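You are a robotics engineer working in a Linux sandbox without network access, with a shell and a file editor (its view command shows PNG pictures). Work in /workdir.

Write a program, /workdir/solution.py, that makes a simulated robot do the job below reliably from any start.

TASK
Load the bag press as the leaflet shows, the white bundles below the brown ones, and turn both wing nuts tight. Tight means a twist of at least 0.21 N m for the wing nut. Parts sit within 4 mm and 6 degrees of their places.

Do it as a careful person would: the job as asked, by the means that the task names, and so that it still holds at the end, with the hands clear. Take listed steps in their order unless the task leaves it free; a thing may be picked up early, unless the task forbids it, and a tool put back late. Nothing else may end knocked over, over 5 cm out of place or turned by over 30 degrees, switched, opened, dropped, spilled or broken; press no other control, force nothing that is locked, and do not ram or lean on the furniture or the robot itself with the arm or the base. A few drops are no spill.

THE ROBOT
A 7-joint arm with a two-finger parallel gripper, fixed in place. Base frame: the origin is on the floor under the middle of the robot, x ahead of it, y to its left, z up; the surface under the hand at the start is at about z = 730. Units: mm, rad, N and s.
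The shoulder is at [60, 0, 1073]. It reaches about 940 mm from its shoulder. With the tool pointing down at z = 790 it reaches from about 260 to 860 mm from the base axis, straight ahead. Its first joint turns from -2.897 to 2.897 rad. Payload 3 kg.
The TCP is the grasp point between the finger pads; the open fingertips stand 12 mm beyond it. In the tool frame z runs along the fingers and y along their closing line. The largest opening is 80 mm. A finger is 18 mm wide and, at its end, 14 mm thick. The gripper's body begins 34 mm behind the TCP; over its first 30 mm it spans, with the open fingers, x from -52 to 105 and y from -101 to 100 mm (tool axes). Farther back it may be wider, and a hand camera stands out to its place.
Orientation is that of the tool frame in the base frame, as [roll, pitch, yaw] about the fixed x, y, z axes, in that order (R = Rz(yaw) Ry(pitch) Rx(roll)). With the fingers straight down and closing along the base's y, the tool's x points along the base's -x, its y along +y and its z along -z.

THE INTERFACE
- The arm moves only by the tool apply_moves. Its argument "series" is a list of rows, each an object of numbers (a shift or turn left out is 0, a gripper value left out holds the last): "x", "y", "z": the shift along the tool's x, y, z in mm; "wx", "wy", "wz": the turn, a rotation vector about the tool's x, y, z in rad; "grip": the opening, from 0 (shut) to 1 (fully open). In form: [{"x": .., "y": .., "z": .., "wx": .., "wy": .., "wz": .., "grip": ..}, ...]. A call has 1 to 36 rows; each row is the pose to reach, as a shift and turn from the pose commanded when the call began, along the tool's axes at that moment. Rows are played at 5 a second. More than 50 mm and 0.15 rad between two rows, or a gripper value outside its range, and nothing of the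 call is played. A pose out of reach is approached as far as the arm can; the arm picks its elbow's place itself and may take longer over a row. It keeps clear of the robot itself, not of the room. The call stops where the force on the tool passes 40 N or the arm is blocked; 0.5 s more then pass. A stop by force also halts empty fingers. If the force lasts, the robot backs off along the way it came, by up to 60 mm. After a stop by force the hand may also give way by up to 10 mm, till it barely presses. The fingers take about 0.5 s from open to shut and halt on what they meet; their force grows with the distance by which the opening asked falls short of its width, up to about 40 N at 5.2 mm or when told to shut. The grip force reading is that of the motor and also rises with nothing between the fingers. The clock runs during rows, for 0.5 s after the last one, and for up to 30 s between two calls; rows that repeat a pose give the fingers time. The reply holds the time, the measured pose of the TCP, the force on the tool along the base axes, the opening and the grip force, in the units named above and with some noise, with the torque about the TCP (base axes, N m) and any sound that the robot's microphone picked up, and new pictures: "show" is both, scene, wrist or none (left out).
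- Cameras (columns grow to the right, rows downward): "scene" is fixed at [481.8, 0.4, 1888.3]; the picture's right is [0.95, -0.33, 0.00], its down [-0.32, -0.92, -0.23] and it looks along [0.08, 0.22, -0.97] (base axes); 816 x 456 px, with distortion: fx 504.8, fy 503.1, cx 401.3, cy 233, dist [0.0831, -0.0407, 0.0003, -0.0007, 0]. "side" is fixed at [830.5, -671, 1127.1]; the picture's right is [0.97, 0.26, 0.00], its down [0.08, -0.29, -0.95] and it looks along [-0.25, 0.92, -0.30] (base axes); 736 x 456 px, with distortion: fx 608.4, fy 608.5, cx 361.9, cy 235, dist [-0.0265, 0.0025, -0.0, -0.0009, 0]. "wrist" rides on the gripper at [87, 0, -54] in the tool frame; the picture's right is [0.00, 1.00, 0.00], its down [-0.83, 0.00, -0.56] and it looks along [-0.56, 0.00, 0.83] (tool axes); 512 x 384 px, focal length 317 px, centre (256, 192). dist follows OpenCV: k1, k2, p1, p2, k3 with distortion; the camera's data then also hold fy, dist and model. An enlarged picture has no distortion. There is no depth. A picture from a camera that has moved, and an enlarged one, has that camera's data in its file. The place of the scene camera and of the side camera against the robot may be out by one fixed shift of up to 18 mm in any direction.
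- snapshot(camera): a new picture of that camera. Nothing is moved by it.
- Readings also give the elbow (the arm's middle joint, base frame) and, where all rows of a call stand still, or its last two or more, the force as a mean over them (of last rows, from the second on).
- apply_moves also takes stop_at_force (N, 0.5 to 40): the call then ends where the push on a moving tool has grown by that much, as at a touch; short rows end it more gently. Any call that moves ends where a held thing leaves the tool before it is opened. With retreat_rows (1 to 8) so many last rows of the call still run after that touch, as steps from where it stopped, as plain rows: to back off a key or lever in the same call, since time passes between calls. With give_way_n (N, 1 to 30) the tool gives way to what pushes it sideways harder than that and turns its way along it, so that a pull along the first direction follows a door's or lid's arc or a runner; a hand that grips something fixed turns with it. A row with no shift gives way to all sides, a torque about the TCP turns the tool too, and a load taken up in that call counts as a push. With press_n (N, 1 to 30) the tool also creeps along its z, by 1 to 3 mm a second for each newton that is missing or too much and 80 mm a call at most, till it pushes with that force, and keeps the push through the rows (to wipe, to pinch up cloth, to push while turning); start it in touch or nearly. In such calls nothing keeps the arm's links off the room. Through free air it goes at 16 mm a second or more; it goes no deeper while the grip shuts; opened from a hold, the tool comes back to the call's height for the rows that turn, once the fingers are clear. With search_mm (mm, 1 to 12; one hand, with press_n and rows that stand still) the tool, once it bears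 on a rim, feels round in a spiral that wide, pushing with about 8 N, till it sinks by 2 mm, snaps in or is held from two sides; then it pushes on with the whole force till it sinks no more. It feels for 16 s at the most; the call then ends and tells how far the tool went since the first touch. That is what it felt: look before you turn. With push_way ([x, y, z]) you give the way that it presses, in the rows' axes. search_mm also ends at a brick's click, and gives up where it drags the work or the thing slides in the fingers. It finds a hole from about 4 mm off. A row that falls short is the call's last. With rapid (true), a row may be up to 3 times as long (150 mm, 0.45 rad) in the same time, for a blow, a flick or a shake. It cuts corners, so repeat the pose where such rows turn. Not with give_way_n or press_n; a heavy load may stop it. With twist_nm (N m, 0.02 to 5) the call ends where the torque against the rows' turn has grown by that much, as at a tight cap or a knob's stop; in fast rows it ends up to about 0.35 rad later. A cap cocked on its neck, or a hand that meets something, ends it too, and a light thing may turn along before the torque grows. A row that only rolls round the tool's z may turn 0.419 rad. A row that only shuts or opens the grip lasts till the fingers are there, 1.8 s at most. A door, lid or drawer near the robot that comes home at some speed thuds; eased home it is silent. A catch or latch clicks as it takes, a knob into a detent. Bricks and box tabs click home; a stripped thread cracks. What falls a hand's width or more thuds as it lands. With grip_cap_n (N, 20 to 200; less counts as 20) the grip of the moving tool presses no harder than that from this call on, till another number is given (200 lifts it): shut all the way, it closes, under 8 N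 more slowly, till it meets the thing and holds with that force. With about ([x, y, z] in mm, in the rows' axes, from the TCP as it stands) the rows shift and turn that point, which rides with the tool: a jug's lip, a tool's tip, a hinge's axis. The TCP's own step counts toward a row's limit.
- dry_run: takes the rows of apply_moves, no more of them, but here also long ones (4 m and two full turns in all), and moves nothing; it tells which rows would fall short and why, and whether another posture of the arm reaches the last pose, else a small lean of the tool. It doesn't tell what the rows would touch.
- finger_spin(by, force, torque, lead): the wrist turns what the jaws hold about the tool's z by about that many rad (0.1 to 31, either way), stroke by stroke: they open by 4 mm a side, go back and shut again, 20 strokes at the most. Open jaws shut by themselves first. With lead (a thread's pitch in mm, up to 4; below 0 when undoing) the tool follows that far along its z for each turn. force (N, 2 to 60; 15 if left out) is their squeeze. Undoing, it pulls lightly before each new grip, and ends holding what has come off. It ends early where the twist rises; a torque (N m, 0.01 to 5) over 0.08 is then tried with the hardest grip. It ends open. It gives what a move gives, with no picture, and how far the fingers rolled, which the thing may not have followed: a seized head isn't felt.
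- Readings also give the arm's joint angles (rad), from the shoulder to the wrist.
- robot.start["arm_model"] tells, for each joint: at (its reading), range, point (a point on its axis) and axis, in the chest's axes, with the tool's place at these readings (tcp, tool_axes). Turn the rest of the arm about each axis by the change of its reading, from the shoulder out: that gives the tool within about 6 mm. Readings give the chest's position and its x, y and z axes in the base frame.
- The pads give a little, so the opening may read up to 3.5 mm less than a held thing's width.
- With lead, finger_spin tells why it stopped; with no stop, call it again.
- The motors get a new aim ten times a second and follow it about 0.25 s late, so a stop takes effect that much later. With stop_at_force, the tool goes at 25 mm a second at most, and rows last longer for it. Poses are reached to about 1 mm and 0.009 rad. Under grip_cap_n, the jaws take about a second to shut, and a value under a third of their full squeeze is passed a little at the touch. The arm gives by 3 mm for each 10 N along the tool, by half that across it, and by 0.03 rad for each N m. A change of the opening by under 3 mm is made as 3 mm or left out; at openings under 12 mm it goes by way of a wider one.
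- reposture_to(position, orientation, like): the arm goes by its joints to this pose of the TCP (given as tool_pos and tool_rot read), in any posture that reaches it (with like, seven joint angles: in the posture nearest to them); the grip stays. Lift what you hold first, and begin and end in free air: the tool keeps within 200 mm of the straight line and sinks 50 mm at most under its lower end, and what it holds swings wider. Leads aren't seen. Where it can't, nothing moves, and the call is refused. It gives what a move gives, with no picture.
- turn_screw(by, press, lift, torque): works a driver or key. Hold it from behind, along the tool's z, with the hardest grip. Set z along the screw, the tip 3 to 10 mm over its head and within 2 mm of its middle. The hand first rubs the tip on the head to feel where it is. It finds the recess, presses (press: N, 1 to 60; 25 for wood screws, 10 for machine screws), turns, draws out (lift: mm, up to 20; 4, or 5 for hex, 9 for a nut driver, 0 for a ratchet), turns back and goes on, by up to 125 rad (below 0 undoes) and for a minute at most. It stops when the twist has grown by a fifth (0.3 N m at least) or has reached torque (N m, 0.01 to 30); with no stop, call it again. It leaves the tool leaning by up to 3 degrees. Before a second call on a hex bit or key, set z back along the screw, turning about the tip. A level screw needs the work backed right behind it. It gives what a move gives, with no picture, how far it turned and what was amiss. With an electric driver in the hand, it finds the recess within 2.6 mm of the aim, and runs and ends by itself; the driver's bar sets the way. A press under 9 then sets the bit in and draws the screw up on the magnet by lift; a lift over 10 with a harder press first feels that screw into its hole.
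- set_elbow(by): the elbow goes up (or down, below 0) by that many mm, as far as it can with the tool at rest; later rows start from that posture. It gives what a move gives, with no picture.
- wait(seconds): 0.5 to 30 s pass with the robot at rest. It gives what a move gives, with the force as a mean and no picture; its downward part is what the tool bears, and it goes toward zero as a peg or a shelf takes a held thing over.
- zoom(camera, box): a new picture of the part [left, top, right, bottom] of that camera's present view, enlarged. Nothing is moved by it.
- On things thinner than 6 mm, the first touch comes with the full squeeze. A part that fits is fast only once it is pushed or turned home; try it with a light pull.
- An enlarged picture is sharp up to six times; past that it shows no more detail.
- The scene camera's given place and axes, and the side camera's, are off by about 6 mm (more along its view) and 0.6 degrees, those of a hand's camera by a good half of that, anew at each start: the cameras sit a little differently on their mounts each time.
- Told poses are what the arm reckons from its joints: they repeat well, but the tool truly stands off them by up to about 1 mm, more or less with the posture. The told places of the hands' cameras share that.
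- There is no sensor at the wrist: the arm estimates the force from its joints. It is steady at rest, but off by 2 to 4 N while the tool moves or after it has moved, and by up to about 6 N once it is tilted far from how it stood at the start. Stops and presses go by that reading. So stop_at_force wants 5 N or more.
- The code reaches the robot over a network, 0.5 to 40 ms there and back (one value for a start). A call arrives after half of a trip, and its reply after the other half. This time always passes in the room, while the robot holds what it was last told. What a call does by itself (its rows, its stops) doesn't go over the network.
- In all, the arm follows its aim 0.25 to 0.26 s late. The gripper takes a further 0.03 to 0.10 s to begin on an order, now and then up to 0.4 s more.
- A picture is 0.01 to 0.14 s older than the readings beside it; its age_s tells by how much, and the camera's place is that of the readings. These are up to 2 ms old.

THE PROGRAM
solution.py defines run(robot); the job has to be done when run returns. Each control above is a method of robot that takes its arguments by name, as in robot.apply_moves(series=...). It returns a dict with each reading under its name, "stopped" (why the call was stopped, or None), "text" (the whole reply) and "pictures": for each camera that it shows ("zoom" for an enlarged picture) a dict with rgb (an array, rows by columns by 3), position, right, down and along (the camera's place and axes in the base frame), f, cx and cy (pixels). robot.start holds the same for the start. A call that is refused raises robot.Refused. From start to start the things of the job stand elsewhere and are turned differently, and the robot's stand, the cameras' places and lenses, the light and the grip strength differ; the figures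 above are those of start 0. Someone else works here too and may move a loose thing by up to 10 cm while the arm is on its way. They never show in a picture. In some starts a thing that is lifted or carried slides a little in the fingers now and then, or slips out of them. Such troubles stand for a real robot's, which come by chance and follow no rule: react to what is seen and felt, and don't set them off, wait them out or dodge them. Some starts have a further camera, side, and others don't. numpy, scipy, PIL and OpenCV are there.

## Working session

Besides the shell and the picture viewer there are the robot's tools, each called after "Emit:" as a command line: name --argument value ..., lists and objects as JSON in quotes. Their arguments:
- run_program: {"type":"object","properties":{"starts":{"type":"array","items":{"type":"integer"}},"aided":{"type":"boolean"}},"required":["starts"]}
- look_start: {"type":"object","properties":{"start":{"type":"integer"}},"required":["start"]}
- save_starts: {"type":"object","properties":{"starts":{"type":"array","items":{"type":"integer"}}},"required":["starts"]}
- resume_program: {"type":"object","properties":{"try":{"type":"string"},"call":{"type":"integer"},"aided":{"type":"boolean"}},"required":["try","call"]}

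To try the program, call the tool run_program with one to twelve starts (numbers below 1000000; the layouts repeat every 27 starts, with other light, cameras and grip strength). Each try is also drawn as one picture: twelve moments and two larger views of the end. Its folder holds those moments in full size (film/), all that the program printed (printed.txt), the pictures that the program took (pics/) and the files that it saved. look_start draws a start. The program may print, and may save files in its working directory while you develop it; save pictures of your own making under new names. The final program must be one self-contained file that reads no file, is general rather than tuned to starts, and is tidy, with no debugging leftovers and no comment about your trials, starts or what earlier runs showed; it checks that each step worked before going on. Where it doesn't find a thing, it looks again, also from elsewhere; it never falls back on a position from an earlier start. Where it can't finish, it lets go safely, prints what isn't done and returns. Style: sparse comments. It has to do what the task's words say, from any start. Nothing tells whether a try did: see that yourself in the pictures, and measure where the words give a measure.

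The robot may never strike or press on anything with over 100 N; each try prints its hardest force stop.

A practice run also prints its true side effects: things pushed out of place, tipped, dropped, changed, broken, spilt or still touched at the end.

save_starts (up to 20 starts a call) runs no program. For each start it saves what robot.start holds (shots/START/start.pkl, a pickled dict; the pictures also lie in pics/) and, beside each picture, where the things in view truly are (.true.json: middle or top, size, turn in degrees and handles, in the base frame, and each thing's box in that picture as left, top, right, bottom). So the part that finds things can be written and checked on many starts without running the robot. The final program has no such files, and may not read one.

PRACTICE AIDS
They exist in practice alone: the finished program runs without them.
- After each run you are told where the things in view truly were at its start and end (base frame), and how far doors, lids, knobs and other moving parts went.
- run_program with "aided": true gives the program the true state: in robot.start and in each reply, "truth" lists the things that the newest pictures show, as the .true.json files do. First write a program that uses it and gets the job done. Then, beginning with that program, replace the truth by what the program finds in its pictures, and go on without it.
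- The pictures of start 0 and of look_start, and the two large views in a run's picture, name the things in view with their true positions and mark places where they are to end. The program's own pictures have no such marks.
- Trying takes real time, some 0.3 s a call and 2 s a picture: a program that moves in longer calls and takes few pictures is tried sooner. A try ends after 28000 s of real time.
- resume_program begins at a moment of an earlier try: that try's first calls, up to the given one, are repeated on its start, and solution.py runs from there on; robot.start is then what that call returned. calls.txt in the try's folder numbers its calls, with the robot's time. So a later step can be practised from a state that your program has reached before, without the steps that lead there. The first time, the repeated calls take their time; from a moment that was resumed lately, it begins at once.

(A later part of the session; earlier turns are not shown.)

```bash
cd /workdir; cat src/f_room.py src/g_plan.py
```

```text
# ---------------------------------------------------------------- room for the hand

def skin(low, high, gap):
    """Points on the faces of a box."""
    points = np.array(list(product(*(np.linspace(a, b, math.ceil((b - a) / gap) + 1) for a, b in zip(low, high)))))
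    return points[((points == low) | (points == high)).any(1)]


def skin_of(kind, gap=12):
    x, y, z = SIZES[kind]
    return skin((-x / 2, -y / 2, 0), (x / 2, y / 2, z), gap)


BODY = np.vstack([skin((-52, -101, -110), (52, 101, -34), 11), skin((52, -50, -90), (105, 50, -42), 11),
                  skin((105, -50, -90), (117, 50, -60), 12), skin((-50, -50, -260), (50, 50, -110), 13)])
FINGER = np.vstack([skin((-9, 0, -11), (9, 14, 12), 5), skin((-10, 0, -34), (10, 26, -11), 7)])
LEAFLET_LEAN = radians(27)


def fingers(opening):
    one = FINGER + [0, opening / 2, 0]
    return np.vstack([one, one * [1, -1, 1]])


def tip_depth(pitch):
    """How far the fingertips stand under the TCP."""
    return 12 * math.cos(pitch) + 9 * abs(math.sin(pitch))


def box_of(thing):
    """The middle and the half sizes."""
    if thing.kind == "leaflet":
        return thing.pose.nudged([0, -6, 0, -LEAFLET_LEAN, 0, 0]) @ frame(0, 80, 150), np.array([222, 80, 160])
    half = np.array(SIZES[thing.kind]) / 2
    return thing.pose @ frame(z=half[2]), half


def middle_of(thing):
    return box_of(thing)[0].p


def gap_to(points, thing):
    middle, half = box_of(thing)
    beyond = np.abs(middle.local(points)) - half
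    return np.min(np.linalg.norm(np.maximum(beyond, 0), axis=-1) + np.minimum(beyond.max(-1), 0))


def clearance(points, things):
    return min((gap_to(points, thing) for thing in things), default=math.inf)


def overlap(slab, others):
    """Whether a slab would have to pass through any of the others."""
    x, y, z = np.array(SIZES[slab.kind]) / 2
    return clearance(slab.pose.place(skin((8 - x, 8 - y, z), (x - 8, y - 8, z), 10)), others) < 0


class Room:
    """What is known of the table. The parts of the press are posed in the frame of its bed."""

    def __init__(self):
        self.things = []
        self.bed = None
        self.parts = [Thing("bed", frame()), Thing("stud", frame(-STUD_X)), Thing("stud", frame(STUD_X))]
        self.area = None

    def of(self, *kinds):
        return [thing for thing in self.things if thing.kind in kinds]

    def press(self):
        return [Thing(part.kind, self.bed @ part.pose) for part in self.parts] if self.bed else []

    def obstacles(self, but=None):
        sure = [thing for thing in self.things if thing.kind != "metal" or thing.score > 0.22]
        return [thing for thing in sure if thing is not but] + self.press()

    def layers(self):
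        return sum(part.kind in ORDER for part in self.parts)

    def top(self):
        """The height of the stack over the table."""
        return sum(SIZES[part.kind][2] for part in self.parts if part.kind in COLOUR_OF)

    def stud(self, end):
        return self.bed.place([end * STUD_X, 0, STUD_HEIGHT])

    def seat(self, end):
        """Where the stud leaves the stack."""
        return self.bed.place([end * STUD_X, 0, self.top()])

    def forget(self, thing):
        self.things = [other for other in self.things if other is not thing]

    def add(self, thing):
        """It takes the place of what was thought to lie there."""
        def replaced(old):
            if old.kind == "leaflet" or (old.kind in COLOUR_OF) != (thing.kind in COLOUR_OF):
                return False
            if thing.kind in COLOUR_OF:
                return over(thing, old.pose.p, 5)
            return length((middle_of(old) - middle_of(thing))[:2]) < 24

        self.things = [old for old in self.things if not replaced(old)] + [thing]

    def spare(self, tool, opening, but=None):
        """The room that the hand has left at this pose, beyond a margin."""
        body, tips = tool.place(BODY), tool.place(fingers(opening)) + UP
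        if tips[:, 2].min() < TABLE:
            return -math.inf
        return min(clearance(tips, self.obstacles(but)) - 1.5,
                   clearance(body, self.obstacles()) - 5, body[:, 2].min() - TABLE - 4)

    def hidden(self, point, eye):
        """Whether the press stands between the two."""
        ray = (eye - point) / length(eye - point)
        return clearance(point + np.outer(np.arange(0, min(400, length(eye - point)), 5), ray), self.press()) < 1

    def floors(self, point):
        """The heights at which a small thing may lie here."""
        floors = [TABLE]
        for thing in self.of(*COLOUR_OF) + self.press():
            if thing.kind in COLOUR_OF and over(thing, point, 3):
                floors.append(thing.pose.p[2] + SIZES[thing.kind][2])
                if thing.kind == "rest":
                    floors.append(floors[-1] + RIB_HEIGHT)
        return floors

    def mark_area(self, plan):
        """The table is free between the things on it, and beyond them as far as it is seen to be bare."""
        slabs = self.of(*COLOUR_OF) + self.press()[:1]
        corners = np.vstack([slab.pose.place(skin_of(slab.kind, 300)) for slab in slabs]
                            + [leaflet.pose.place([(-200, 0, 0), (200, 0, 0)]) for leaflet in self.of("leaflet")])
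        hull = np.zeros(plan.seen.shape, np.uint8)
        cv2.fillConvexPoly(hull, cv2.convexHull(np.int32((corners - plan.points[0, 0])[:, :2] / plan.grain)), 1)
        beyond = plan.depth(1 - hull)
        bare = (cv2.blur(plan.maps["table"], (11, 11)) > 0.4) | (beyond < 45)
        area = np.uint8(hull | (beyond < 130) & (plan.depth(bare) > 80))
        outline = max(cv2.findContours(area, cv2.RETR_EXTERNAL, cv2.CHAIN_APPROX_SIMPLE)[0], key=cv2.contourArea)
        self.area = np.float32(outline * plan.grain + plan.points[0, 0, :2])

    def inside(self, point):
        """How far the point lies within that area."""
        return cv2.pointPolygonTest(self.area, (float(point[0]), float(point[1])), True)


# ---------------------------------------------------------------- planning

CARRY = TABLE + 195
HOP = 70.0


@dataclass
class Grasp:
    tool: Pose
    opening: float
    width: tuple
    pitch: float = 0.0


def pressing_poses(point, angle):
    """Tool poses with the shut fingertips on the point."""
    for pitch, turn in product((0, 25, -25, 35, 15, -15), range(0, 360, 15)):
        R = hand_at(angle + radians(turn), radians(pitch))
        yield Pose(point - R @ [-9 * np.sign(pitch), 0, 12], R)


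class Planner:
    def __init__(self, arm, camera, room):
        self.arm, self.chain, self.camera, self.room = arm, arm.chain, camera, room

    def leeway(self, pose):
        """The room that the wrist and the forearm have left at this pose; below 0 where it is out of reach."""
        joints = self.chain.solve(pose)
        if joints is None:
            return -math.inf
        return clearance(self.chain.limbs(joints), self.room.press() + self.room.of("leaflet")) - LIMB_RADIUS

    def reaches(self, *poses):
        return all(self.leeway(pose) > 3 for pose in poses)

    def roll_to(self, pose):
        return abs(self.chain.roll_of(pose) - self.arm.joints[6])

    def best(self, options, but, enough=4.0, least=0.0):
        """Of (cost, grasp) pairs, the cheapest grasp that is in reach and has room; a tight one costs more."""
        rated = []
        for cost, grasp in sorted(options, key=lambda pair: pair[0]):
            if rated and cost >= min(rated)[0]:
                break
            spare = self.chain.slack(grasp.tool) / 2 - 0.5
            if spare >= least:
                spare = min(spare, self.room.spare(grasp.tool, grasp.opening, but))
            if spare >= least:
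                spare = min(spare, self.leeway(grasp.tool) / 2, self.leeway(grasp.tool.lifted_to(CARRY)))
            if spare >= least:
                rated.append((cost + 5 * max(0, enough - spare), len(rated), grasp))
        return min(rated)[2] if rated else None

    def passable(self, path, load, things, margin):
        cloud = np.vstack([BODY[::3], load])
        return all(clearance(pose.place(cloud), things) > margin and self.chain.solve(pose, 0.03) is not None
                   for pose in path)

    def route(self, goal, load):
        """An arc to the goal; by way of the nearer part of the table where the direct one is tight."""
        start, chain = self.arm.aim, self.chain
        cloud, things = np.vstack([BODY[::3], load]), self.room.of("leaflet")
        tight = min(20, *(clearance(pose.place(cloud), things) for pose in (start, goal))) - 1
        path = self.arm.sweep(start, goal)
        for radius in (660, 540):
            if self.passable(path, load, things, tight):
                break
            near = [Pose(chain.polar(chain.azimuth(pose.p), min(chain.radius(pose.p), radius), max(pose.p[2], CARRY)),
                         hand_at(chain.azimuth(pose.p) + pi - chain.roll_of(pose))) for pose in (start, goal)]
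            stops = [start, *near, goal]
            path = [pose for a, b in zip(stops, stops[1:]) for pose in self.arm.sweep(a, b)]
        return path

    def low_route(self, goal, load):
        """An arc close over the table, if nothing stands in its way."""
        path = self.arm.sweep(self.arm.aim, goal)
        over_table = all(pose.place(BODY)[:, 2].min() > TABLE + 25 and self.leeway(pose) > 15 for pose in path)
        return path if over_table and self.passable(path, load, self.room.obstacles(), 15) else None

    def viewpoints(self, point, angles=(), ahead=0.0):
        """Poses with the point in sight of the hand's camera, at these headings first."""
        chain = self.chain
        azimuth, z = chain.azimuth(point), max(CARRY, point[2] + 170)
        poses = sorted((Pose(at_height(point + ahead * way(a), z), hand_at(a)) for a in angles), key=self.roll_to)
        near = chain.polar(azimuth, min(chain.radius(point), 775), z)
        poses += [Pose(near, hand_at(azimuth + radians(turn))) for turn in (180, 250, 110, 300, 215, 145, 360)]
        for pose in poses:
            clear = self.room.spare(pose, 80) > 5 and not self.room.hidden(point, self.camera.pose_at(pose).p)
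            if clear and self.reaches(pose):
                yield pose

    def slab_grasps(self, slab, shifts, pitches):
        width = (40, 56) if "bundle" in slab.kind else (52, 58.5)
        for end, shift, pitch, opening in product((0, pi), shifts, np.radians(pitches), (68, 62)):
            along = slab.pose @ frame(yaw=end)
            tool = Pose(along.place([-shift, 0, 1.5 + tip_depth(pitch)]), along.R @ hand_at(0, pitch))
            cost = 0.2 * abs(shift - 20) + 15 * abs(pitch) + 68 - opening + 0.3 * self.roll_to(tool)
            yield cost, Grasp(tool, opening, width, pitch)

    def slab_grasp(self, slab, but, least=0.0):
        """The hand holds it off its middle, to fit between the studs with its camera."""
        shifts = (20, 30, 40, 0, -20, -40) if slab.kind == "beam" else (20, 30, 40)
        return self.best(self.slab_grasps(slab, shifts, [0]), but, least=least)

    def awkward_grasp(self, slab, but, least=0.0):
        """Any hold that will do to move a slab."""
        return self.best(self.slab_grasps(slab, range(-60, 61, 20), (0, 12, -12, 24, -24, 34)), but, least=least)

    def can_press(self, tool, slab):
        return self.chain.slack(tool) > 4 and self.room.spare(tool, 0, slab) > 0 and self.reaches(tool)

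    def pull_down(self, slab):
        """A tool pose with the shut fingers on a leaning slab, and a shift that draws it off its prop."""
        (x, y, z), normal = SIZES[slab.kind], slab.pose.R[:, 2]
        edge = np.sign(slab.pose.R[2, 1]) * (abs(slab.pose.R[2, 1]) > 0.8)
        options = []
        for turn, along in product(range(0, 360, 30), (0, -0.2, 0.2, -0.35, 0.35)):
            shift = 60 * way(heading(normal) + radians(turn))
            path = slab.pose.place(skin_of(slab.kind, 25)) + np.outer([0.5, 1], shift)[:, None]
            gap = clearance(path * [1, 1, 0] + (TABLE + 5) * UP, self.room.obstacles(slab))
            space = min(gap, 15) + min(self.room.inside(slab.pose.p + shift), 30)
            cost = 0.2 * abs(wrap(turn, 360)) + 30 * abs(along) - space
            options.append((cost, len(options), slab.pose.place([along * x, edge * y / 2, z - abs(edge) * z / 2]), shift))
        for _, _, point, shift in sorted(options):
            for tool in pressing_poses(point, slab.pose.yaw):
                if self.can_press(tool, slab) and self.can_press(tool.shifted(shift), slab):
                    return tool, shift
        raise Trouble(f"there is no room to get at the {slab.kind}")

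    def drag(self, slab, step=12):
        """A tool pose with the shut fingers on a slab, and shifts that slide it toward where it can be gripped."""
        room, others = self.room, self.room.obstacles(slab)
        top, outline = slab.pose.place([0, 0, SIZES[slab.kind][2]]), slab.pose.place(skin_of(slab.kind))
        tools = list(pressing_poses(top, slab.pose.yaw))

        def shift(node):
            return yawed(self.chain.azimuth(top)) @ [*node, 0] * step

        @cache
        def works(tool, node):
            return self.can_press(tools[tool].shifted(shift(node)), slab)

        tight = min(6, clearance(outline, others) - 1)
        edge = min(25, room.inside(slab.pose.p)) - 25
        queue, done, path, limit = [(0.0, [(0, 0)])], set(), [], 150
        while queue and queue[0][0] < limit:
            cost, nodes = heapq.heappop(queue)
            node = nodes[-1]
            if node in done:
                continue
            done.add(node)
            moved, gap = Thing(slab.kind, slab.pose.shifted(shift(node))), clearance(outline + shift(node), others)
            pressable = any(all(works(tool, node) for node in nodes[-2:]) for tool in range(len(tools)))
            if not pressable or gap < tight or room.inside(moved.pose.p) < edge:
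                continue
            if len(nodes) > 1 and self.slab_grasp(moved, slab, least=5):
                path = nodes
                break
            if not path and self.awkward_grasp(moved, slab, least=2 * (len(nodes) > 1)):
                path, limit = nodes, cost + 14
            for i, j in product((-1, 0, 1), repeat=2):
                more = math.hypot(i, j) * (1 + max(0, 18 - gap) / 8)
                heapq.heappush(queue, (cost + more, nodes + [(node[0] + i, node[1] + j)]))
        legs = [len(list(takewhile(lambda node: works(tool, node), path[:14]))) for tool in range(len(tools))]
        return (tools[np.argmax(legs)], [shift(node) for node in path[1:max(legs)]]) if len(path) > 1 else None

    def washer_grasp(self, washer):
        """On the rest it lies on a rib, which the fingertips may only pass by its sides."""
        rests = self.room.of("rest") if TABLE + 12 < washer.pose.p[2] < TABLE + 20 else []
        along = rests[0].pose.yaw if rests else 0.0
        options = []
        for turn, pitch in product(range(0, 360, 10), np.radians([0, 8, -8, 15, -15])):
            askew = abs(wrap(turn - 90, 180)) * bool(rests)
            sunk = rests and askew <= 30
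            R = hand_at(along + radians(turn), pitch)
            if sunk:
                tool = Pose(washer.pose.p + 2 * UP - 8 * R[:, 2], R)
            else:
                tool = Pose(washer.pose.p + 0.8 * UP - R @ [-7 * np.sign(pitch), 0, 12], R)
            cost = 5 * (not sunk) + 60 * abs(pitch) + 0.05 * askew + 0.3 * self.roll_to(tool)
            options.append((cost, Grasp(tool, 40, (26, 32), pitch)))
        return self.best(options, washer)

    def over_nut(self, nut, point, angle, pitch):
        """With the fingertips just clear of what the nut lies on."""
        floor = underside(nut) if underside(nut) > TABLE + 5 else TABLE
        return Pose(at_height(point, floor + 1.6 + tip_depth(pitch)), hand_at(angle, pitch))

    def raising_grasp(self, nut, but):
        """A lying nut, by its wing tips and from its upper side."""
        options = []
        pitches = ((pi, 42), (pi, 35), (0, -26), (pi, 30), (0, -20)) if tilt_of(nut) < 1.75 else ((pi, 10), (0, -10))
        for turn, pitch in pitches:
            tool = self.over_nut(nut, nut.pose.place([0, 0, 19]), heading(nut.pose.R[:, 2]) + turn, radians(pitch))
            options.append((len(options), Grasp(tool, 62, (45, 52), radians(pitch))))
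        return self.best(options, but, enough=2)

    def loose_grasp(self, nut):
        """Any hold that will do to move a nut."""
        span, outward = heading(nut.pose.R[:, 1]), way(self.chain.azimuth(nut.pose.p))
        options = []
        for turn, pitch, short in product(range(0, 360, 10), (0, 15, -15, 25, -28, 32, 38, 44), (0, 8, 14)):
            askew = abs(wrap(turn - 90, 180))
            point = nut.pose.place([0, 0, 19 if askew < 20 else 11]) - short * outward
            tool = self.over_nut(nut, point, span + radians(turn), radians(pitch))
            cost = 0.2 * abs(pitch) + 0.3 * min(askew, 100 - askew) + short
            options.append((cost, Grasp(tool, 62 if askew < 70 else 46, (2, 54), radians(pitch))))
        return self.best(options, nut)

    def standing_grasp(self, nut):
        options = []
        for end in (0, pi):
            tool = Pose(nut.pose.place([0, 0, 19]), hand_at(nut.pose.yaw + end))
            options.append((self.roll_to(tool), Grasp(tool, 62, (45, 52))))
        return self.best(options, nut)

    def suits_nut(self, nut):
        """Whether a nut that is let go like this can be taken the next step on."""
        if tilt_of(nut) > radians(45):
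            return self.raising_grasp(nut, None)
        return self.standing_grasp(Thing("nut", frame(*nut.pose.p[:2], TABLE, heading(nut.pose.R[:, 1]) - pi / 2)))

    def free_spots(self):
        """Places with room around them; those far from the table's edges first, in case something falls."""
        chain, room = self.chain, self.room
        azimuth = chain.azimuth(room.bed.p)
        spots = [chain.polar(azimuth + radians(turn), radius, TABLE + 5)
                 for turn in range(-60, 61, 3) for radius in range(400, 751, 25)]
        rated = []
        for spot in spots:
            gap, inside = clearance(spot, room.obstacles()), room.inside(spot)
            if gap > 40 and inside > 25:
                effort = 0.2 * abs(chain.radius(spot) - 580) + 0.15 * length(spot - self.arm.pose.p)
                space = min(gap, 70) + min(clearance(spot, room.press()), 140) + min(inside, 160)
                rated.append((effort - space, len(rated), spot))
        return [spot for _, _, spot in sorted(rated)]

    def setting_down(self, held, pitch, opening, suits=lambda thing: True):
        """A tool pose with this pitch that lays the held thing on a free spot, the fingertips just over the table."""
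        cloud, corners = skin_of(held.kind), skin_of(held.kind, 300)
        for spot in self.free_spots():
            poses = [Pose(at_height(spot, TABLE + 1.6 + tip_depth(pitch)), hand_at(radians(turn), pitch))
                     for turn in range(0, 360, 15)]
            for tool in sorted(poses, key=self.roll_to):
                laid = Thing(held.kind, tool @ held.pose)
                within = min(map(self.room.inside, laid.pose.place(corners)))
                if within < 5 or clearance(laid.pose.place(cloud), self.room.obstacles()) < 15:
                    continue
                easy = all(self.chain.solve(pose, 0.25) is not None for pose in (tool, tool.lifted_to(CARRY)))
                if easy and self.room.spare(tool.shifted(6 * UP), opening) > 0 and suits(laid):
                    return tool
        raise Trouble("no free place on the table")
```

```bash
cd /workdir; cat src/h_hand.py src/i_eyes.py
```

```text
# ---------------------------------------------------------------- moving and holding

class Hand:
    """held is posed in the tool frame."""

    def __init__(self, arm, plan, room):
        self.arm, self.plan, self.room = arm, plan, room
        self.held = self.grasp = None

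    def rise(self, z=CARRY):
        arm = self.arm
        if arm.aim.p[2] < z - 2 and not arm.line(arm.aim.lifted_to(z)):
            self.check_hold()
            arm.move(arm.aim.lifted_to(z))
        self.check_hold()

    def load(self):
        return self.held.pose.place(skin_of(self.held.kind, 25)) if self.held else fingers(80)

    def fly(self, goal, opening=None):
        """Goes to the goal, or to the carrying height over it."""
        self.rise()
        self.arm.travel(self.plan.route(goal.lifted_to(max(CARRY, goal.p[2])), self.load()), opening)
        self.check_hold()

    def holds(self):
        low, high = self.grasp.width
        return low < self.arm.opening < high

    def check_hold(self):
        if self.held and not self.holds():
            raise Trouble(f"the {self.held.kind} slipped out")

    def hover(self, grasp, gap):
        self.fly(grasp.tool, grasp.opening)
        self.arm.settle(grasp.tool.shifted(gap * UP))

    def take(self, thing, grasp):
        """From the hover over it."""
        arm = self.arm
        if not arm.lower(grasp.tool.p[2], 8) and arm.pose.p[2] > grasp.tool.p[2] + 2:
            tips = arm.pose.place([(0, side * (grasp.opening / 2 + 7), 12) for side in (-1, 1)])
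            self.room.things += [Thing("snag", frame(*tip - 12 * UP, arm.pose.yaw)) for tip in tips]
            raise Trouble(f"the hand met something over the {thing.kind}")
        arm.grip(0, grip_cap_n=28 if "bundle" in thing.kind else 200)
        self.grasp = grasp
        if not self.holds():
            arm.grip(grasp.opening)
            raise Trouble(f"the grip missed the {thing.kind}")
        self.room.forget(thing)
        pose = arm.pose.inverse() @ thing.pose
        self.held = Thing(thing.kind, pose.shifted([0, -middle_of(Thing(thing.kind, pose))[1], 0]))

    def release(self):
        self.arm.grip(min(80, max(self.grasp.opening, self.arm.opening + 14)))
        held, self.held = self.held, None
        return Thing(held.kind, self.arm.pose @ held.pose)

    def set_down(self, tool):
        """A nut is kept low, as it would bounce far."""
        low = None
        if self.held.kind == "nut":
            self.rise(self.arm.aim.p[2] + HOP)
            low = self.plan.low_route(tool.shifted(HOP * UP), np.vstack([self.load(), fingers(50)]))
        if low:
            self.arm.travel(low)
        else:
            self.fly(tool)
        self.arm.move(tool.shifted(30 * UP))
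        self.check_hold()
        self.arm.lower(tool.p[2], 7)
        if self.arm.pose.p[2] > tool.p[2] + 6:
            self.room.add(Thing("metal", frame(*tool.p[:2], TABLE), 0.5))
            raise Trouble(f"something lies where the {self.held.kind} was to go")
        thing = self.release()
        self.room.add(thing)
        self.rise()
        return thing

    def touch(self, slab, tool, margin):
        arm = self.arm
        self.fly(tool, 0)
        arm.move(tool.shifted((11 + margin) * UP))
        arm.lower(tool.p[2] - 3, 6)
        if arm.pose.p[2] > tool.p[2] + margin:
            raise Trouble(f"the hand met something over the {slab.kind}")

    def pull_down(self, slab, tool, shift):
        """Keeps a light push on a leaning slab and draws it off its prop."""
        arm = self.arm
        self.touch(slab, tool, 20)
        arm.line(arm.aim.shifted(shift), step=4, press_n=7, push_way=(-UP @ arm.aim.R).tolist())
        arm.aim = arm.pose
        self.rise()

    def drag(self, slab, tool, shifts):
        """Presses lightly on a slab and slides it a stretch."""
        arm = self.arm
        self.touch(slab, tool, 4)
        pressed = tool.lifted_to(min(arm.pose.p[2], tool.p[2]) - 3.3)
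        path = [pressed.shifted(shift) for a, b in zip([0 * UP] + shifts, shifts) for shift in ((a + b) / 2, b)]
        arm.play([pressed] + path + path[-1:])
        slab.pose = slab.pose.shifted(at_height(arm.pose.p - tool.p, 0))
        self.rise()


# ---------------------------------------------------------------- looking

def outline_of(kind):
    return {"washer": washer_outline, "nut": nut_outline}.get(kind, lambda eye: slab_outline(kind, eye))


def stands(nut):
    return tilt_of(nut) < radians(25)


def lies_level(nut):
    """With both wing tips at one height."""
    return tilt_of(nut) > radians(78) and abs(nut.pose.R[2, 1]) < 0.15


class Eyes:
    def __init__(self, robot, hand):
        self.hand, self.arm, self.plan, self.room = hand, hand.arm, hand.plan, hand.room
        self.chain, self.wrist = self.arm.chain, self.plan.camera
        self.scene = Camera(robot, "scene")
        first = View(robot.start["pictures"]["scene"])
        self.middle = first.on_level(first.middle, TABLE)
        self.table_tone = None

    def park(self, other_side=False):
        """Takes the arm out of the scene camera's way."""
        middle = self.chain.azimuth(self.room.bed.p if self.room.bed else self.middle)
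        side = -1 if (middle > 0) != other_side else 1
        azimuth = np.clip(middle + side * radians(82), -radians(105), radians(105))
        self.hand.fly(Pose(self.chain.polar(azimuth, 340, TABLE + 350), hand_at(azimuth + pi)), 80)

    def wanted(self):
        """How many of each slab lie about."""
        placed = [part.kind for part in self.room.press()]
        return {kind: (ORDER.count(kind) or 1) - placed.count(kind) for kind in COLOUR_OF}

    def likely(self, view):
        return lambda thing: (260 < self.chain.radius(thing.pose.p) < 960
                              and not self.room.hidden(middle_of(thing), view.pose.p))

    def read_scene(self, view):
        room, likely = self.room, self.likely(view)
        slabs = find_all_slabs(view, self.middle, 900, 3, self.wanted(), likely)
        for slab in slabs:
            slab.pose = fit_slab(view, slab.kind, slab.pose)[0].lifted_to(TABLE)
        room.things = (find_leaflet(view, self.middle) or room.of("leaflet")) + slabs
        room.things += filter(likely, find_metal(view, self.middle, 900, 2, room.things + room.press()))

    def survey(self, other_side=False):
        self.park(other_side)
        view = self.scene.snapshot()
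        self.read_scene(view)
        return view

    def slabs_in(self, view, middle):
        found = []
        for slab in find_all_slabs(view, middle, 330, 2, self.wanted(), self.likely(view)):
            pose, share = refit_slab(view, slab.kind, slab.pose)
            if share > 0.5:
                found.append(Thing(slab.kind, pose.lifted_to(TABLE), share))
        return found

    def wide_views(self, point, turns):
        """From about these headings, taken against the way from the robot to the point."""
        for turn in turns:
            angles = [self.chain.azimuth(point) + turn]
            for pose in islice(self.plan.viewpoints(at_height(point, TABLE + 120), angles, 90), 1):
                self.hand.fly(pose, 80)
                yield self.wrist.snapshot()

    def look_around(self, point, turn=pi):
        room = self.room
        for view in self.wide_views(point, [turn]):
            for slab in self.slabs_in(view, point):
                room.add(slab)
            metal = find_metal(view, point, 300, 1.25, room.things + room.press())
            for beam in (part for part in room.press() if part.kind == "beam"):
                on_top = find_metal(view, beam.pose.p, 150, 1.25, [], room.seat(0)[2])
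                metal += [thing for thing in on_top if over(beam, thing.pose.p, 0)]
            own = view.project(np.vstack([self.arm.pose.place(fingers(80)), *map(room.stud, (-1, 1))]))
            for thing in filter(self.likely(view), metal):
                apart = np.linalg.norm(own - view.project(middle_of(thing)), axis=1).min() > 20
                if apart and clearance(middle_of(thing), room.of("washer", "nut")) > 8:
                    room.add(thing)

    def get_bearings(self):
        """Finds the press and the parts, and calibrates both cameras on them."""
        room = self.room
        room.bed = None
        self.scene.base = self.wrist.base = self.wrist.mount = frame()
        for other_side in (False, True):
            scene = self.survey(other_side)
            if room.of("bed"):
                break
        else:
            raise Trouble("the press isn't to be found")
        seen = [thing for thing in room.things if thing.kind in COLOUR_OF]
        room.bed = rough = room.of("bed")[0].pose
        room.forget(room.of("bed")[0])
        views = self.calibrate()
        self.table_tone = views[0].table_tone()
        pairs = [(rough.p, room.bed.p)]
        for view in views:
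            for slab, old in product(self.slabs_in(view, room.bed.p), seen):
                if slab.kind == old.kind and length(slab.pose.p - room.bed.p - old.pose.p + rough.p) < 20:
                    pairs.append((old.pose.p, slab.pose.p))
        self.register(scene, pairs)
        self.read_scene(self.scene.corrected(scene))
        room.mark_area(Plan(scene, room.bed.p, 1000, TABLE, 4))

    def register(self, view, pairs):
        """Shifts, turns and raises the scene camera so that it sees things where they were measured."""
        seen, measured = (np.array([complex(*p[:2]) for p in side]) for side in zip(*pairs))
        a, b = seen - seen.mean(), measured - measured.mean()
        gain = (np.vdot(a, b) + 1e4) / (np.vdot(a, a) + 1e4)
        eye, R = view.told.p, yawed(np.angle(gain))
        foot = measured.mean() + gain * (complex(*eye[:2]) - seen.mean())
        self.scene.base = Pose(np.array([foot.real, foot.imag, TABLE + abs(gain) * (eye[2] - TABLE)]) - R @ eye, R)

    def along_bed(self):
        """Both headings, the handier first."""
        bed = self.room.bed
        return sorted((bed.yaw, bed.yaw + pi), key=lambda angle: self.plan.roll_to(Pose(bed.p, hand_at(angle))))

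    def calibrate(self):
        """Looks at the studs from far and near, and from opposite sides; gives two wide views of the bed."""
        arm, room, wrist = self.arm, self.room, self.wrist
        wide, looks, offsets = [], [], []

        def look(end):
            view = wrist.zoom(room.stud(end), 22)
            looks.append((end, view))
            offsets.append(view.told.p - (arm.pose @ wrist.eye).p)

        for angle in self.chain.azimuth(room.bed.p) + np.array([pi, 0]):
            self.hand.fly(Pose(at_height(room.bed.p + 80 * way(angle), TABLE + 290), hand_at(angle)), 80)
            wide.append(wrist.snapshot())
            guesses = [room.bed] + [bed.pose for bed in find_slabs(wide[-1], "bed", room.bed.p, 300, 2, 1)]
            bed, share = max((refit_slab(wide[-1], "bed", guess) for guess in guesses), key=lambda pair: pair[1])
            if share < 0.45:
                raise Trouble("the press isn't where it seemed to be")
            room.bed = frame(*bed.p[:2], TABLE, room.bed.yaw + wrap(bed.yaw - room.bed.yaw, pi))
            for end in (-1, 1):
                look(end)
        self.adjust(looks, 15)
        for angle in self.along_bed():
            for end in (-1, 1):
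                tip = room.stud(end)
                self.hand.fly(Pose(tip + 60 * UP - 45 * way(angle), hand_at(angle)))
                look(end)
                arm.move(Pose(tip + 22 * UP, hand_at(angle)))
                look(end)
        wrist.base = frame(*-np.mean(offsets, axis=0))
        self.adjust(looks, 12)
        if self.adjust(looks, 3) > 1.3:
            raise Trouble("the hand's camera couldn't be calibrated")
        return [wrist.corrected(view) for view in wide]

    def adjust(self, looks, reach):
        """Fits the bed's pose and the camera's mount to the sightings of the studs; gives the worst miss, in mm."""
        bed, wrist = self.room.bed, self.wrist
        sightings = []
        for end, view in looks:
            tip, share = fit_stud(wrist.corrected(view), self.room.stud(end), reach)
            ray = view.pose.local(tip.p)
            if share > 0.45:
                sightings.append((wrist.base @ view.told, [end * STUD_X, 0, STUD_HEIGHT], ray[:2] / ray[2]))
        if len(sightings) < 0.7 * len(looks):
            raise Trouble("the studs aren't to be seen")
        spread = np.array([30, 30, 0.7, 0.2, 4, 4, 5, 0.01, 0.01, 0.01])

        def poses(x):
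            return bed.lifted_to(TABLE) @ frame(*x[:4]), frame().nudged(x[4:])

        def misses(x):
            placed, mount = poses(x)
            tips = [((told @ mount).local(placed.place(tip)), ray) for told, tip, ray in sightings]
            return np.concatenate([x / spread] + [(tip[:2] - ray * tip[2]) / 0.3 for tip, ray in tips])

        fit = least_squares(misses, np.zeros(10), x_scale=spread, loss="soft_l1", f_scale=2)
        self.room.bed, wrist.mount = poses(fit.x)
        return 0.3 * float(np.abs(fit.fun[10:]).max())

    def over_stud(self, end, angle, radius):
        tip = self.room.stud(end)
        self.hand.fly(Pose(tip + 70 * UP - 55 * way(angle), hand_at(angle)), 80)
        return self.wrist.zoom(tip, radius)

    def stud_tip(self, end, angle):
        pose, share = fit_stud(self.over_stud(end, angle, 18), self.room.stud(end), 8)
        return pose.p if share > 0.55 else None

    def find_bed(self):
        """For when the press has been moved: looks for its topmost long part."""
        room = self.room
        part = [part for part in room.parts if part.kind in ("bed", "board", "beam")][-1]
        angle = self.along_bed()[0]
        self.hand.fly(Pose(at_height(room.bed.p + 40 * way(angle), part.pose.p[2] + TABLE + 320), hand_at(angle)), 80)
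        view = self.wrist.snapshot()
        guesses = [room.bed @ part.pose @ frame(yaw=radians(turn)) for turn in range(-44, 45, 2)]
        found = search_edges(view, outline_of(part.kind), guesses, 120, 2)[:4]
        pose, share = max((fit_slab(view, part.kind, pose) for _, pose in found), key=lambda pair: pair[1])
        if share > 0.55:
            room.bed = pose.lifted_to(room.bed.p[2])

    def find_studs(self):
        """Measures again where the press stands."""
        room = self.room
        for _ in range(2):
            angle = self.along_bed()[0]
            a, b = (self.stud_tip(end, angle) for end in (-1, 1))
            if a is not None and b is not None and abs(length(b - a) - 2 * STUD_X) < 2:
                room.bed = Pose(at_height((a + b) / 2, room.bed.p[2]), yawed(heading(b - a)))
                return
            self.find_bed()
        raise Trouble("the studs aren't to be seen")

    def find_stud(self, end):
        """The same, for work at one stud."""
        room = self.room
        for angle in self.along_bed():
            tip = self.stud_tip(end, angle)
            if tip is not None:
                room.bed = room.bed.shifted(tip - room.stud(end))
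                return
            self.find_bed()
        raise Trouble("the stud isn't to be seen")

    def look_along(self, slab, skip=0):
        top = slab.pose.place([0, 0, SIZES[slab.kind][2]])
        angles = slab.pose.yaw, slab.pose.yaw + pi
        for pose in islice(self.plan.viewpoints(top + UP, angles, SIZES[slab.kind][0] / 2 - 50), skip, None):
            self.hand.fly(pose, 80)
            return self.wrist.snapshot()
        raise Trouble(f"no place to look at the {slab.kind} from")

    def measure_slab(self, slab):
        """Looks till it is found where it was expected; None if it isn't there."""
        room, failures = self.room, 0
        for _ in range(4):
            found = self.slabs_in(self.look_along(slab, failures), slab.pose.p)
            for thing in found:
                room.add(thing)
            near = [thing for thing in found if thing.kind == slab.kind and length(thing.pose.p - slab.pose.p) < 150]
            if not near:
                failures += 1
                if failures == 2:
                    break
                continue
            room.forget(slab)
            expected, slab = slab.pose, min(near, key=lambda thing: length(thing.pose.p - slab.pose.p))
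            if length(slab.pose.p - expected.p) < 20 and abs(wrap(slab.pose.yaw - expected.yaw, pi)) < 0.15:
                return slab
        room.forget(slab)
        return None

    def fallen_slab(self, kind, point):
        """A slab near the point that leans on other things or lies on them, if there is one."""
        room, turns = self.room, np.radians([180, 290, 70])
        others = [thing for thing in room.things if thing.kind in COLOUR_OF and thing.kind != kind]
        others += [part for part in room.press() if part.kind in COLOUR_OF]

        def fallen(slab):
            raised = tilt_of(slab) > radians(2.5) or underside(slab) > TABLE + 4
            return raised and TABLE - 5 < underside(slab) < TABLE + STUD_HEIGHT + 5

        views, looks = list(self.wide_views(point, turns)), 0
        for slab in find_fallen(views, kind, at_height(point, TABLE), room.top(), self.table_tone):
            if slab.score < 0.48 or looks == 3:
                break
            if overlap(slab, others):
                continue
            others.append(slab)
            if fallen(slab):
                looks += 1
                slab = fit_fallen(list(self.wide_views(middle_of(slab), turns)), kind, slab.pose)
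                if slab.score > 0.55 and fallen(slab):
                    room.things = [old for old in room.things if old.kind != kind or length(old.pose.p - slab.pose.p) > 45]
                    return slab
        return None

    def identify(self, view, place):
        """The washer or nut near that place, if there is one."""
        point, floors = middle_of(place), self.room.floors(place.pose.p)
        base = min(floors, key=lambda z: abs(z - place.pose.p[2]))
        things = [Thing("nut", *fit_nut(view, point, 25, base)), Thing("washer", *fit_washer(view, point, 25, floors))]
        things = [thing for thing in things if thing.score > 0.45 and greyness(view, thing, self.table_tone) > 0.45]
        return max(things, key=lambda thing: thing.score, default=None)

    def measure_metal(self, place):
        """Tells a washer from a nut, and measures it from two sides; None if it is neither."""
        room, thing, views = self.room, place, []
        room.forget(place)
        for pose in self.plan.viewpoints(middle_of(place) + 15 * UP):
            if views and pose.apart(self.arm.pose)[1] < 0.5:
                continue
            self.hand.fly(pose, 80)
            views.append(self.wrist.zoom(middle_of(thing), 50))
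            if len(views) == 2:
                break
            thing = self.identify(views[0], place)
            if not thing:
                return None
        if not views:
            return None
        spread = [3, 3, 3, 0.15, 0.15, 0.15 * (thing.kind == "nut")]
        if thing.kind == "nut" and stands(thing):
            # Its sides mirror the table, so its tilt can't be told; it stands flat on its hub.
            floor = min(room.floors(thing.pose.p), key=lambda z: abs(z - thing.pose.p[2]))
            thing.pose = frame(*thing.pose.place(HUB_HEIGHT * UP)[:2], floor, thing.pose.yaw)
            spread = [3, 3, 1, 0, 0, 0.15]
        thing.pose, thing.score = fit_pose(views, outline_of(thing.kind), thing.pose, spread, [4, 3, 2, 1.5, 1, 0.8])
        if thing.score < 0.44 or min(length((thing.pose.p - room.stud(end))[:2]) for end in (-1, 1)) < 6:
            return None
        if tilt_of(thing) < radians(6):
            thing.pose = frame(*thing.pose.p, thing.pose.yaw)
        # Depth is the least certain, so the part is slid along the line of sight onto what it lies on.
        rise = min(np.array(room.floors(middle_of(thing))) - underside(thing), key=abs)
        sight = np.mean([view.pose.p for view in views], axis=0) - middle_of(thing)
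        if abs(rise) < 5.5:
            thing.pose = thing.pose.shifted(sight * rise / sight[2])
        room.add(thing)
        return thing

    def check(self, thing):
        """A last look from close above, which also places a bundle's end more exactly."""
        if thing.kind in COLOUR_OF:
            pose, share = fit_slab(self.wrist.snapshot(), thing.kind, thing.pose)
        else:
            view, spread = self.wrist.zoom(middle_of(thing), 32), [1.5, 1.5, 1.5, 0.03, 0.03, 0.03]
            pose, share = fit_pose([view], outline_of(thing.kind), thing.pose, spread, [3, 2.5, 2, 1.5, 1, 0.7])
        if share < (0.55 if thing.kind in ("board", "beam") else 0.35) or length(pose.p - thing.pose.p) > 3.5:
            raise Trouble(f"the {thing.kind} isn't where it was")
        if "bundle" in thing.kind:
            thing.pose = thing.pose @ frame(thing.pose.local(pose.p)[0])

    def in_hand(self):
        """Measures how the held thing sits in the fingers, where it may have slid or tilted."""
        held, tool = self.hand.held, self.arm.pose
        if held.kind in COLOUR_OF:
            view, spread, reaches = self.wrist.snapshot(), [0, 1, 3, 0, 0.08, 0.02], [4, 3, 2, 1.2, 0.8, 0.5]
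        else:
            tilt = 0.1 if held.kind == "washer" else 0.01
            view, spread, reaches = self.wrist.zoom(tool.p, 28), [2, 2, 2, tilt, tilt, 0], [2.5, 2, 1.5, 1, 0.7, 0.5]
        slides = [frame().nudged([0, 0, z, 0, pitch, 0]) for z, pitch in ((0, 0), (3, 0), (-3, 0), (0, 0.1), (0, -0.1))]
        fits = [fit_pose([view], outline_of(held.kind), tool @ slide @ held.pose, spread, reaches) for slide in slides]
        pose, share = max(fits, key=lambda pair: pair[1] - 0.04 * (pair is not fits[0]))
        if share > (0.48 if held.kind == "nut" else 0.75):
            held.pose = tool.inverse() @ pose
        return share

    def top_slab(self, kind):
        """The best fit of a new slab of this kind on the stack, rated by its short edges."""
        expected = self.room.bed @ frame(z=self.room.top())
        view = self.look_along(Thing(kind, expected))
        guesses = [expected @ frame(yaw=radians(turn)) for turn in range(-30, 31, 2)]
        _, pose = search_edges(view, outline_of(kind), guesses, 30, 1.2)[0]
        pose, _ = fit_pose([view], outline_of(kind), pose, [4, 4, 1, 0, 0, 0.03], [3, 2, 1.5, 1.2])

        def cross_edges(eye):
            points, tangents = slab_outline(kind, eye)
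            across = np.abs(tangents[:, 0]) < 1
            return points[across], tangents[across]

        _, share = fit_pose([view], cross_edges, pose, [0.1, 0, 0, 0, 0, 0], [1.2])
        return Thing(kind, pose, share)

    def washer_on(self, end):
        seat = self.room.seat(end)
        view = self.over_stud(end, self.along_bed()[0], 36)
        pose, share = fit_washer(view, seat, 6, [seat[2]])
        return share > 0.5 and length(pose.p - seat) < 4

    def nut_on(self, end):
        """The nut on a stud, if there is one."""
        room = self.room
        tip = room.stud(end)
        view = self.over_stud(end, self.chain.azimuth(tip) + pi + 1.5, 40)
        guesses = [frame(*tip - depth * UP, radians(turn)) for depth in (3, 7, 11) for turn in range(0, 180, 6)]
        nut = Thing("nut", *best_fit(view, nut_outline, guesses, 8, 0.5, [2, 2, 3, 0, 0, 0.1], 5))
        if nut.score < 0.4 or greyness(view, nut, self.table_tone) < 0.45:
            return None
        sight = view.pose.p - nut.pose.p
        nut.pose = nut.pose.shifted(sight * (tip[2] - 9 - nut.pose.p[2]) / sight[2])
        room.bed = room.bed.shifted(at_height(nut.pose.p - tip, 0))
        return nut
```

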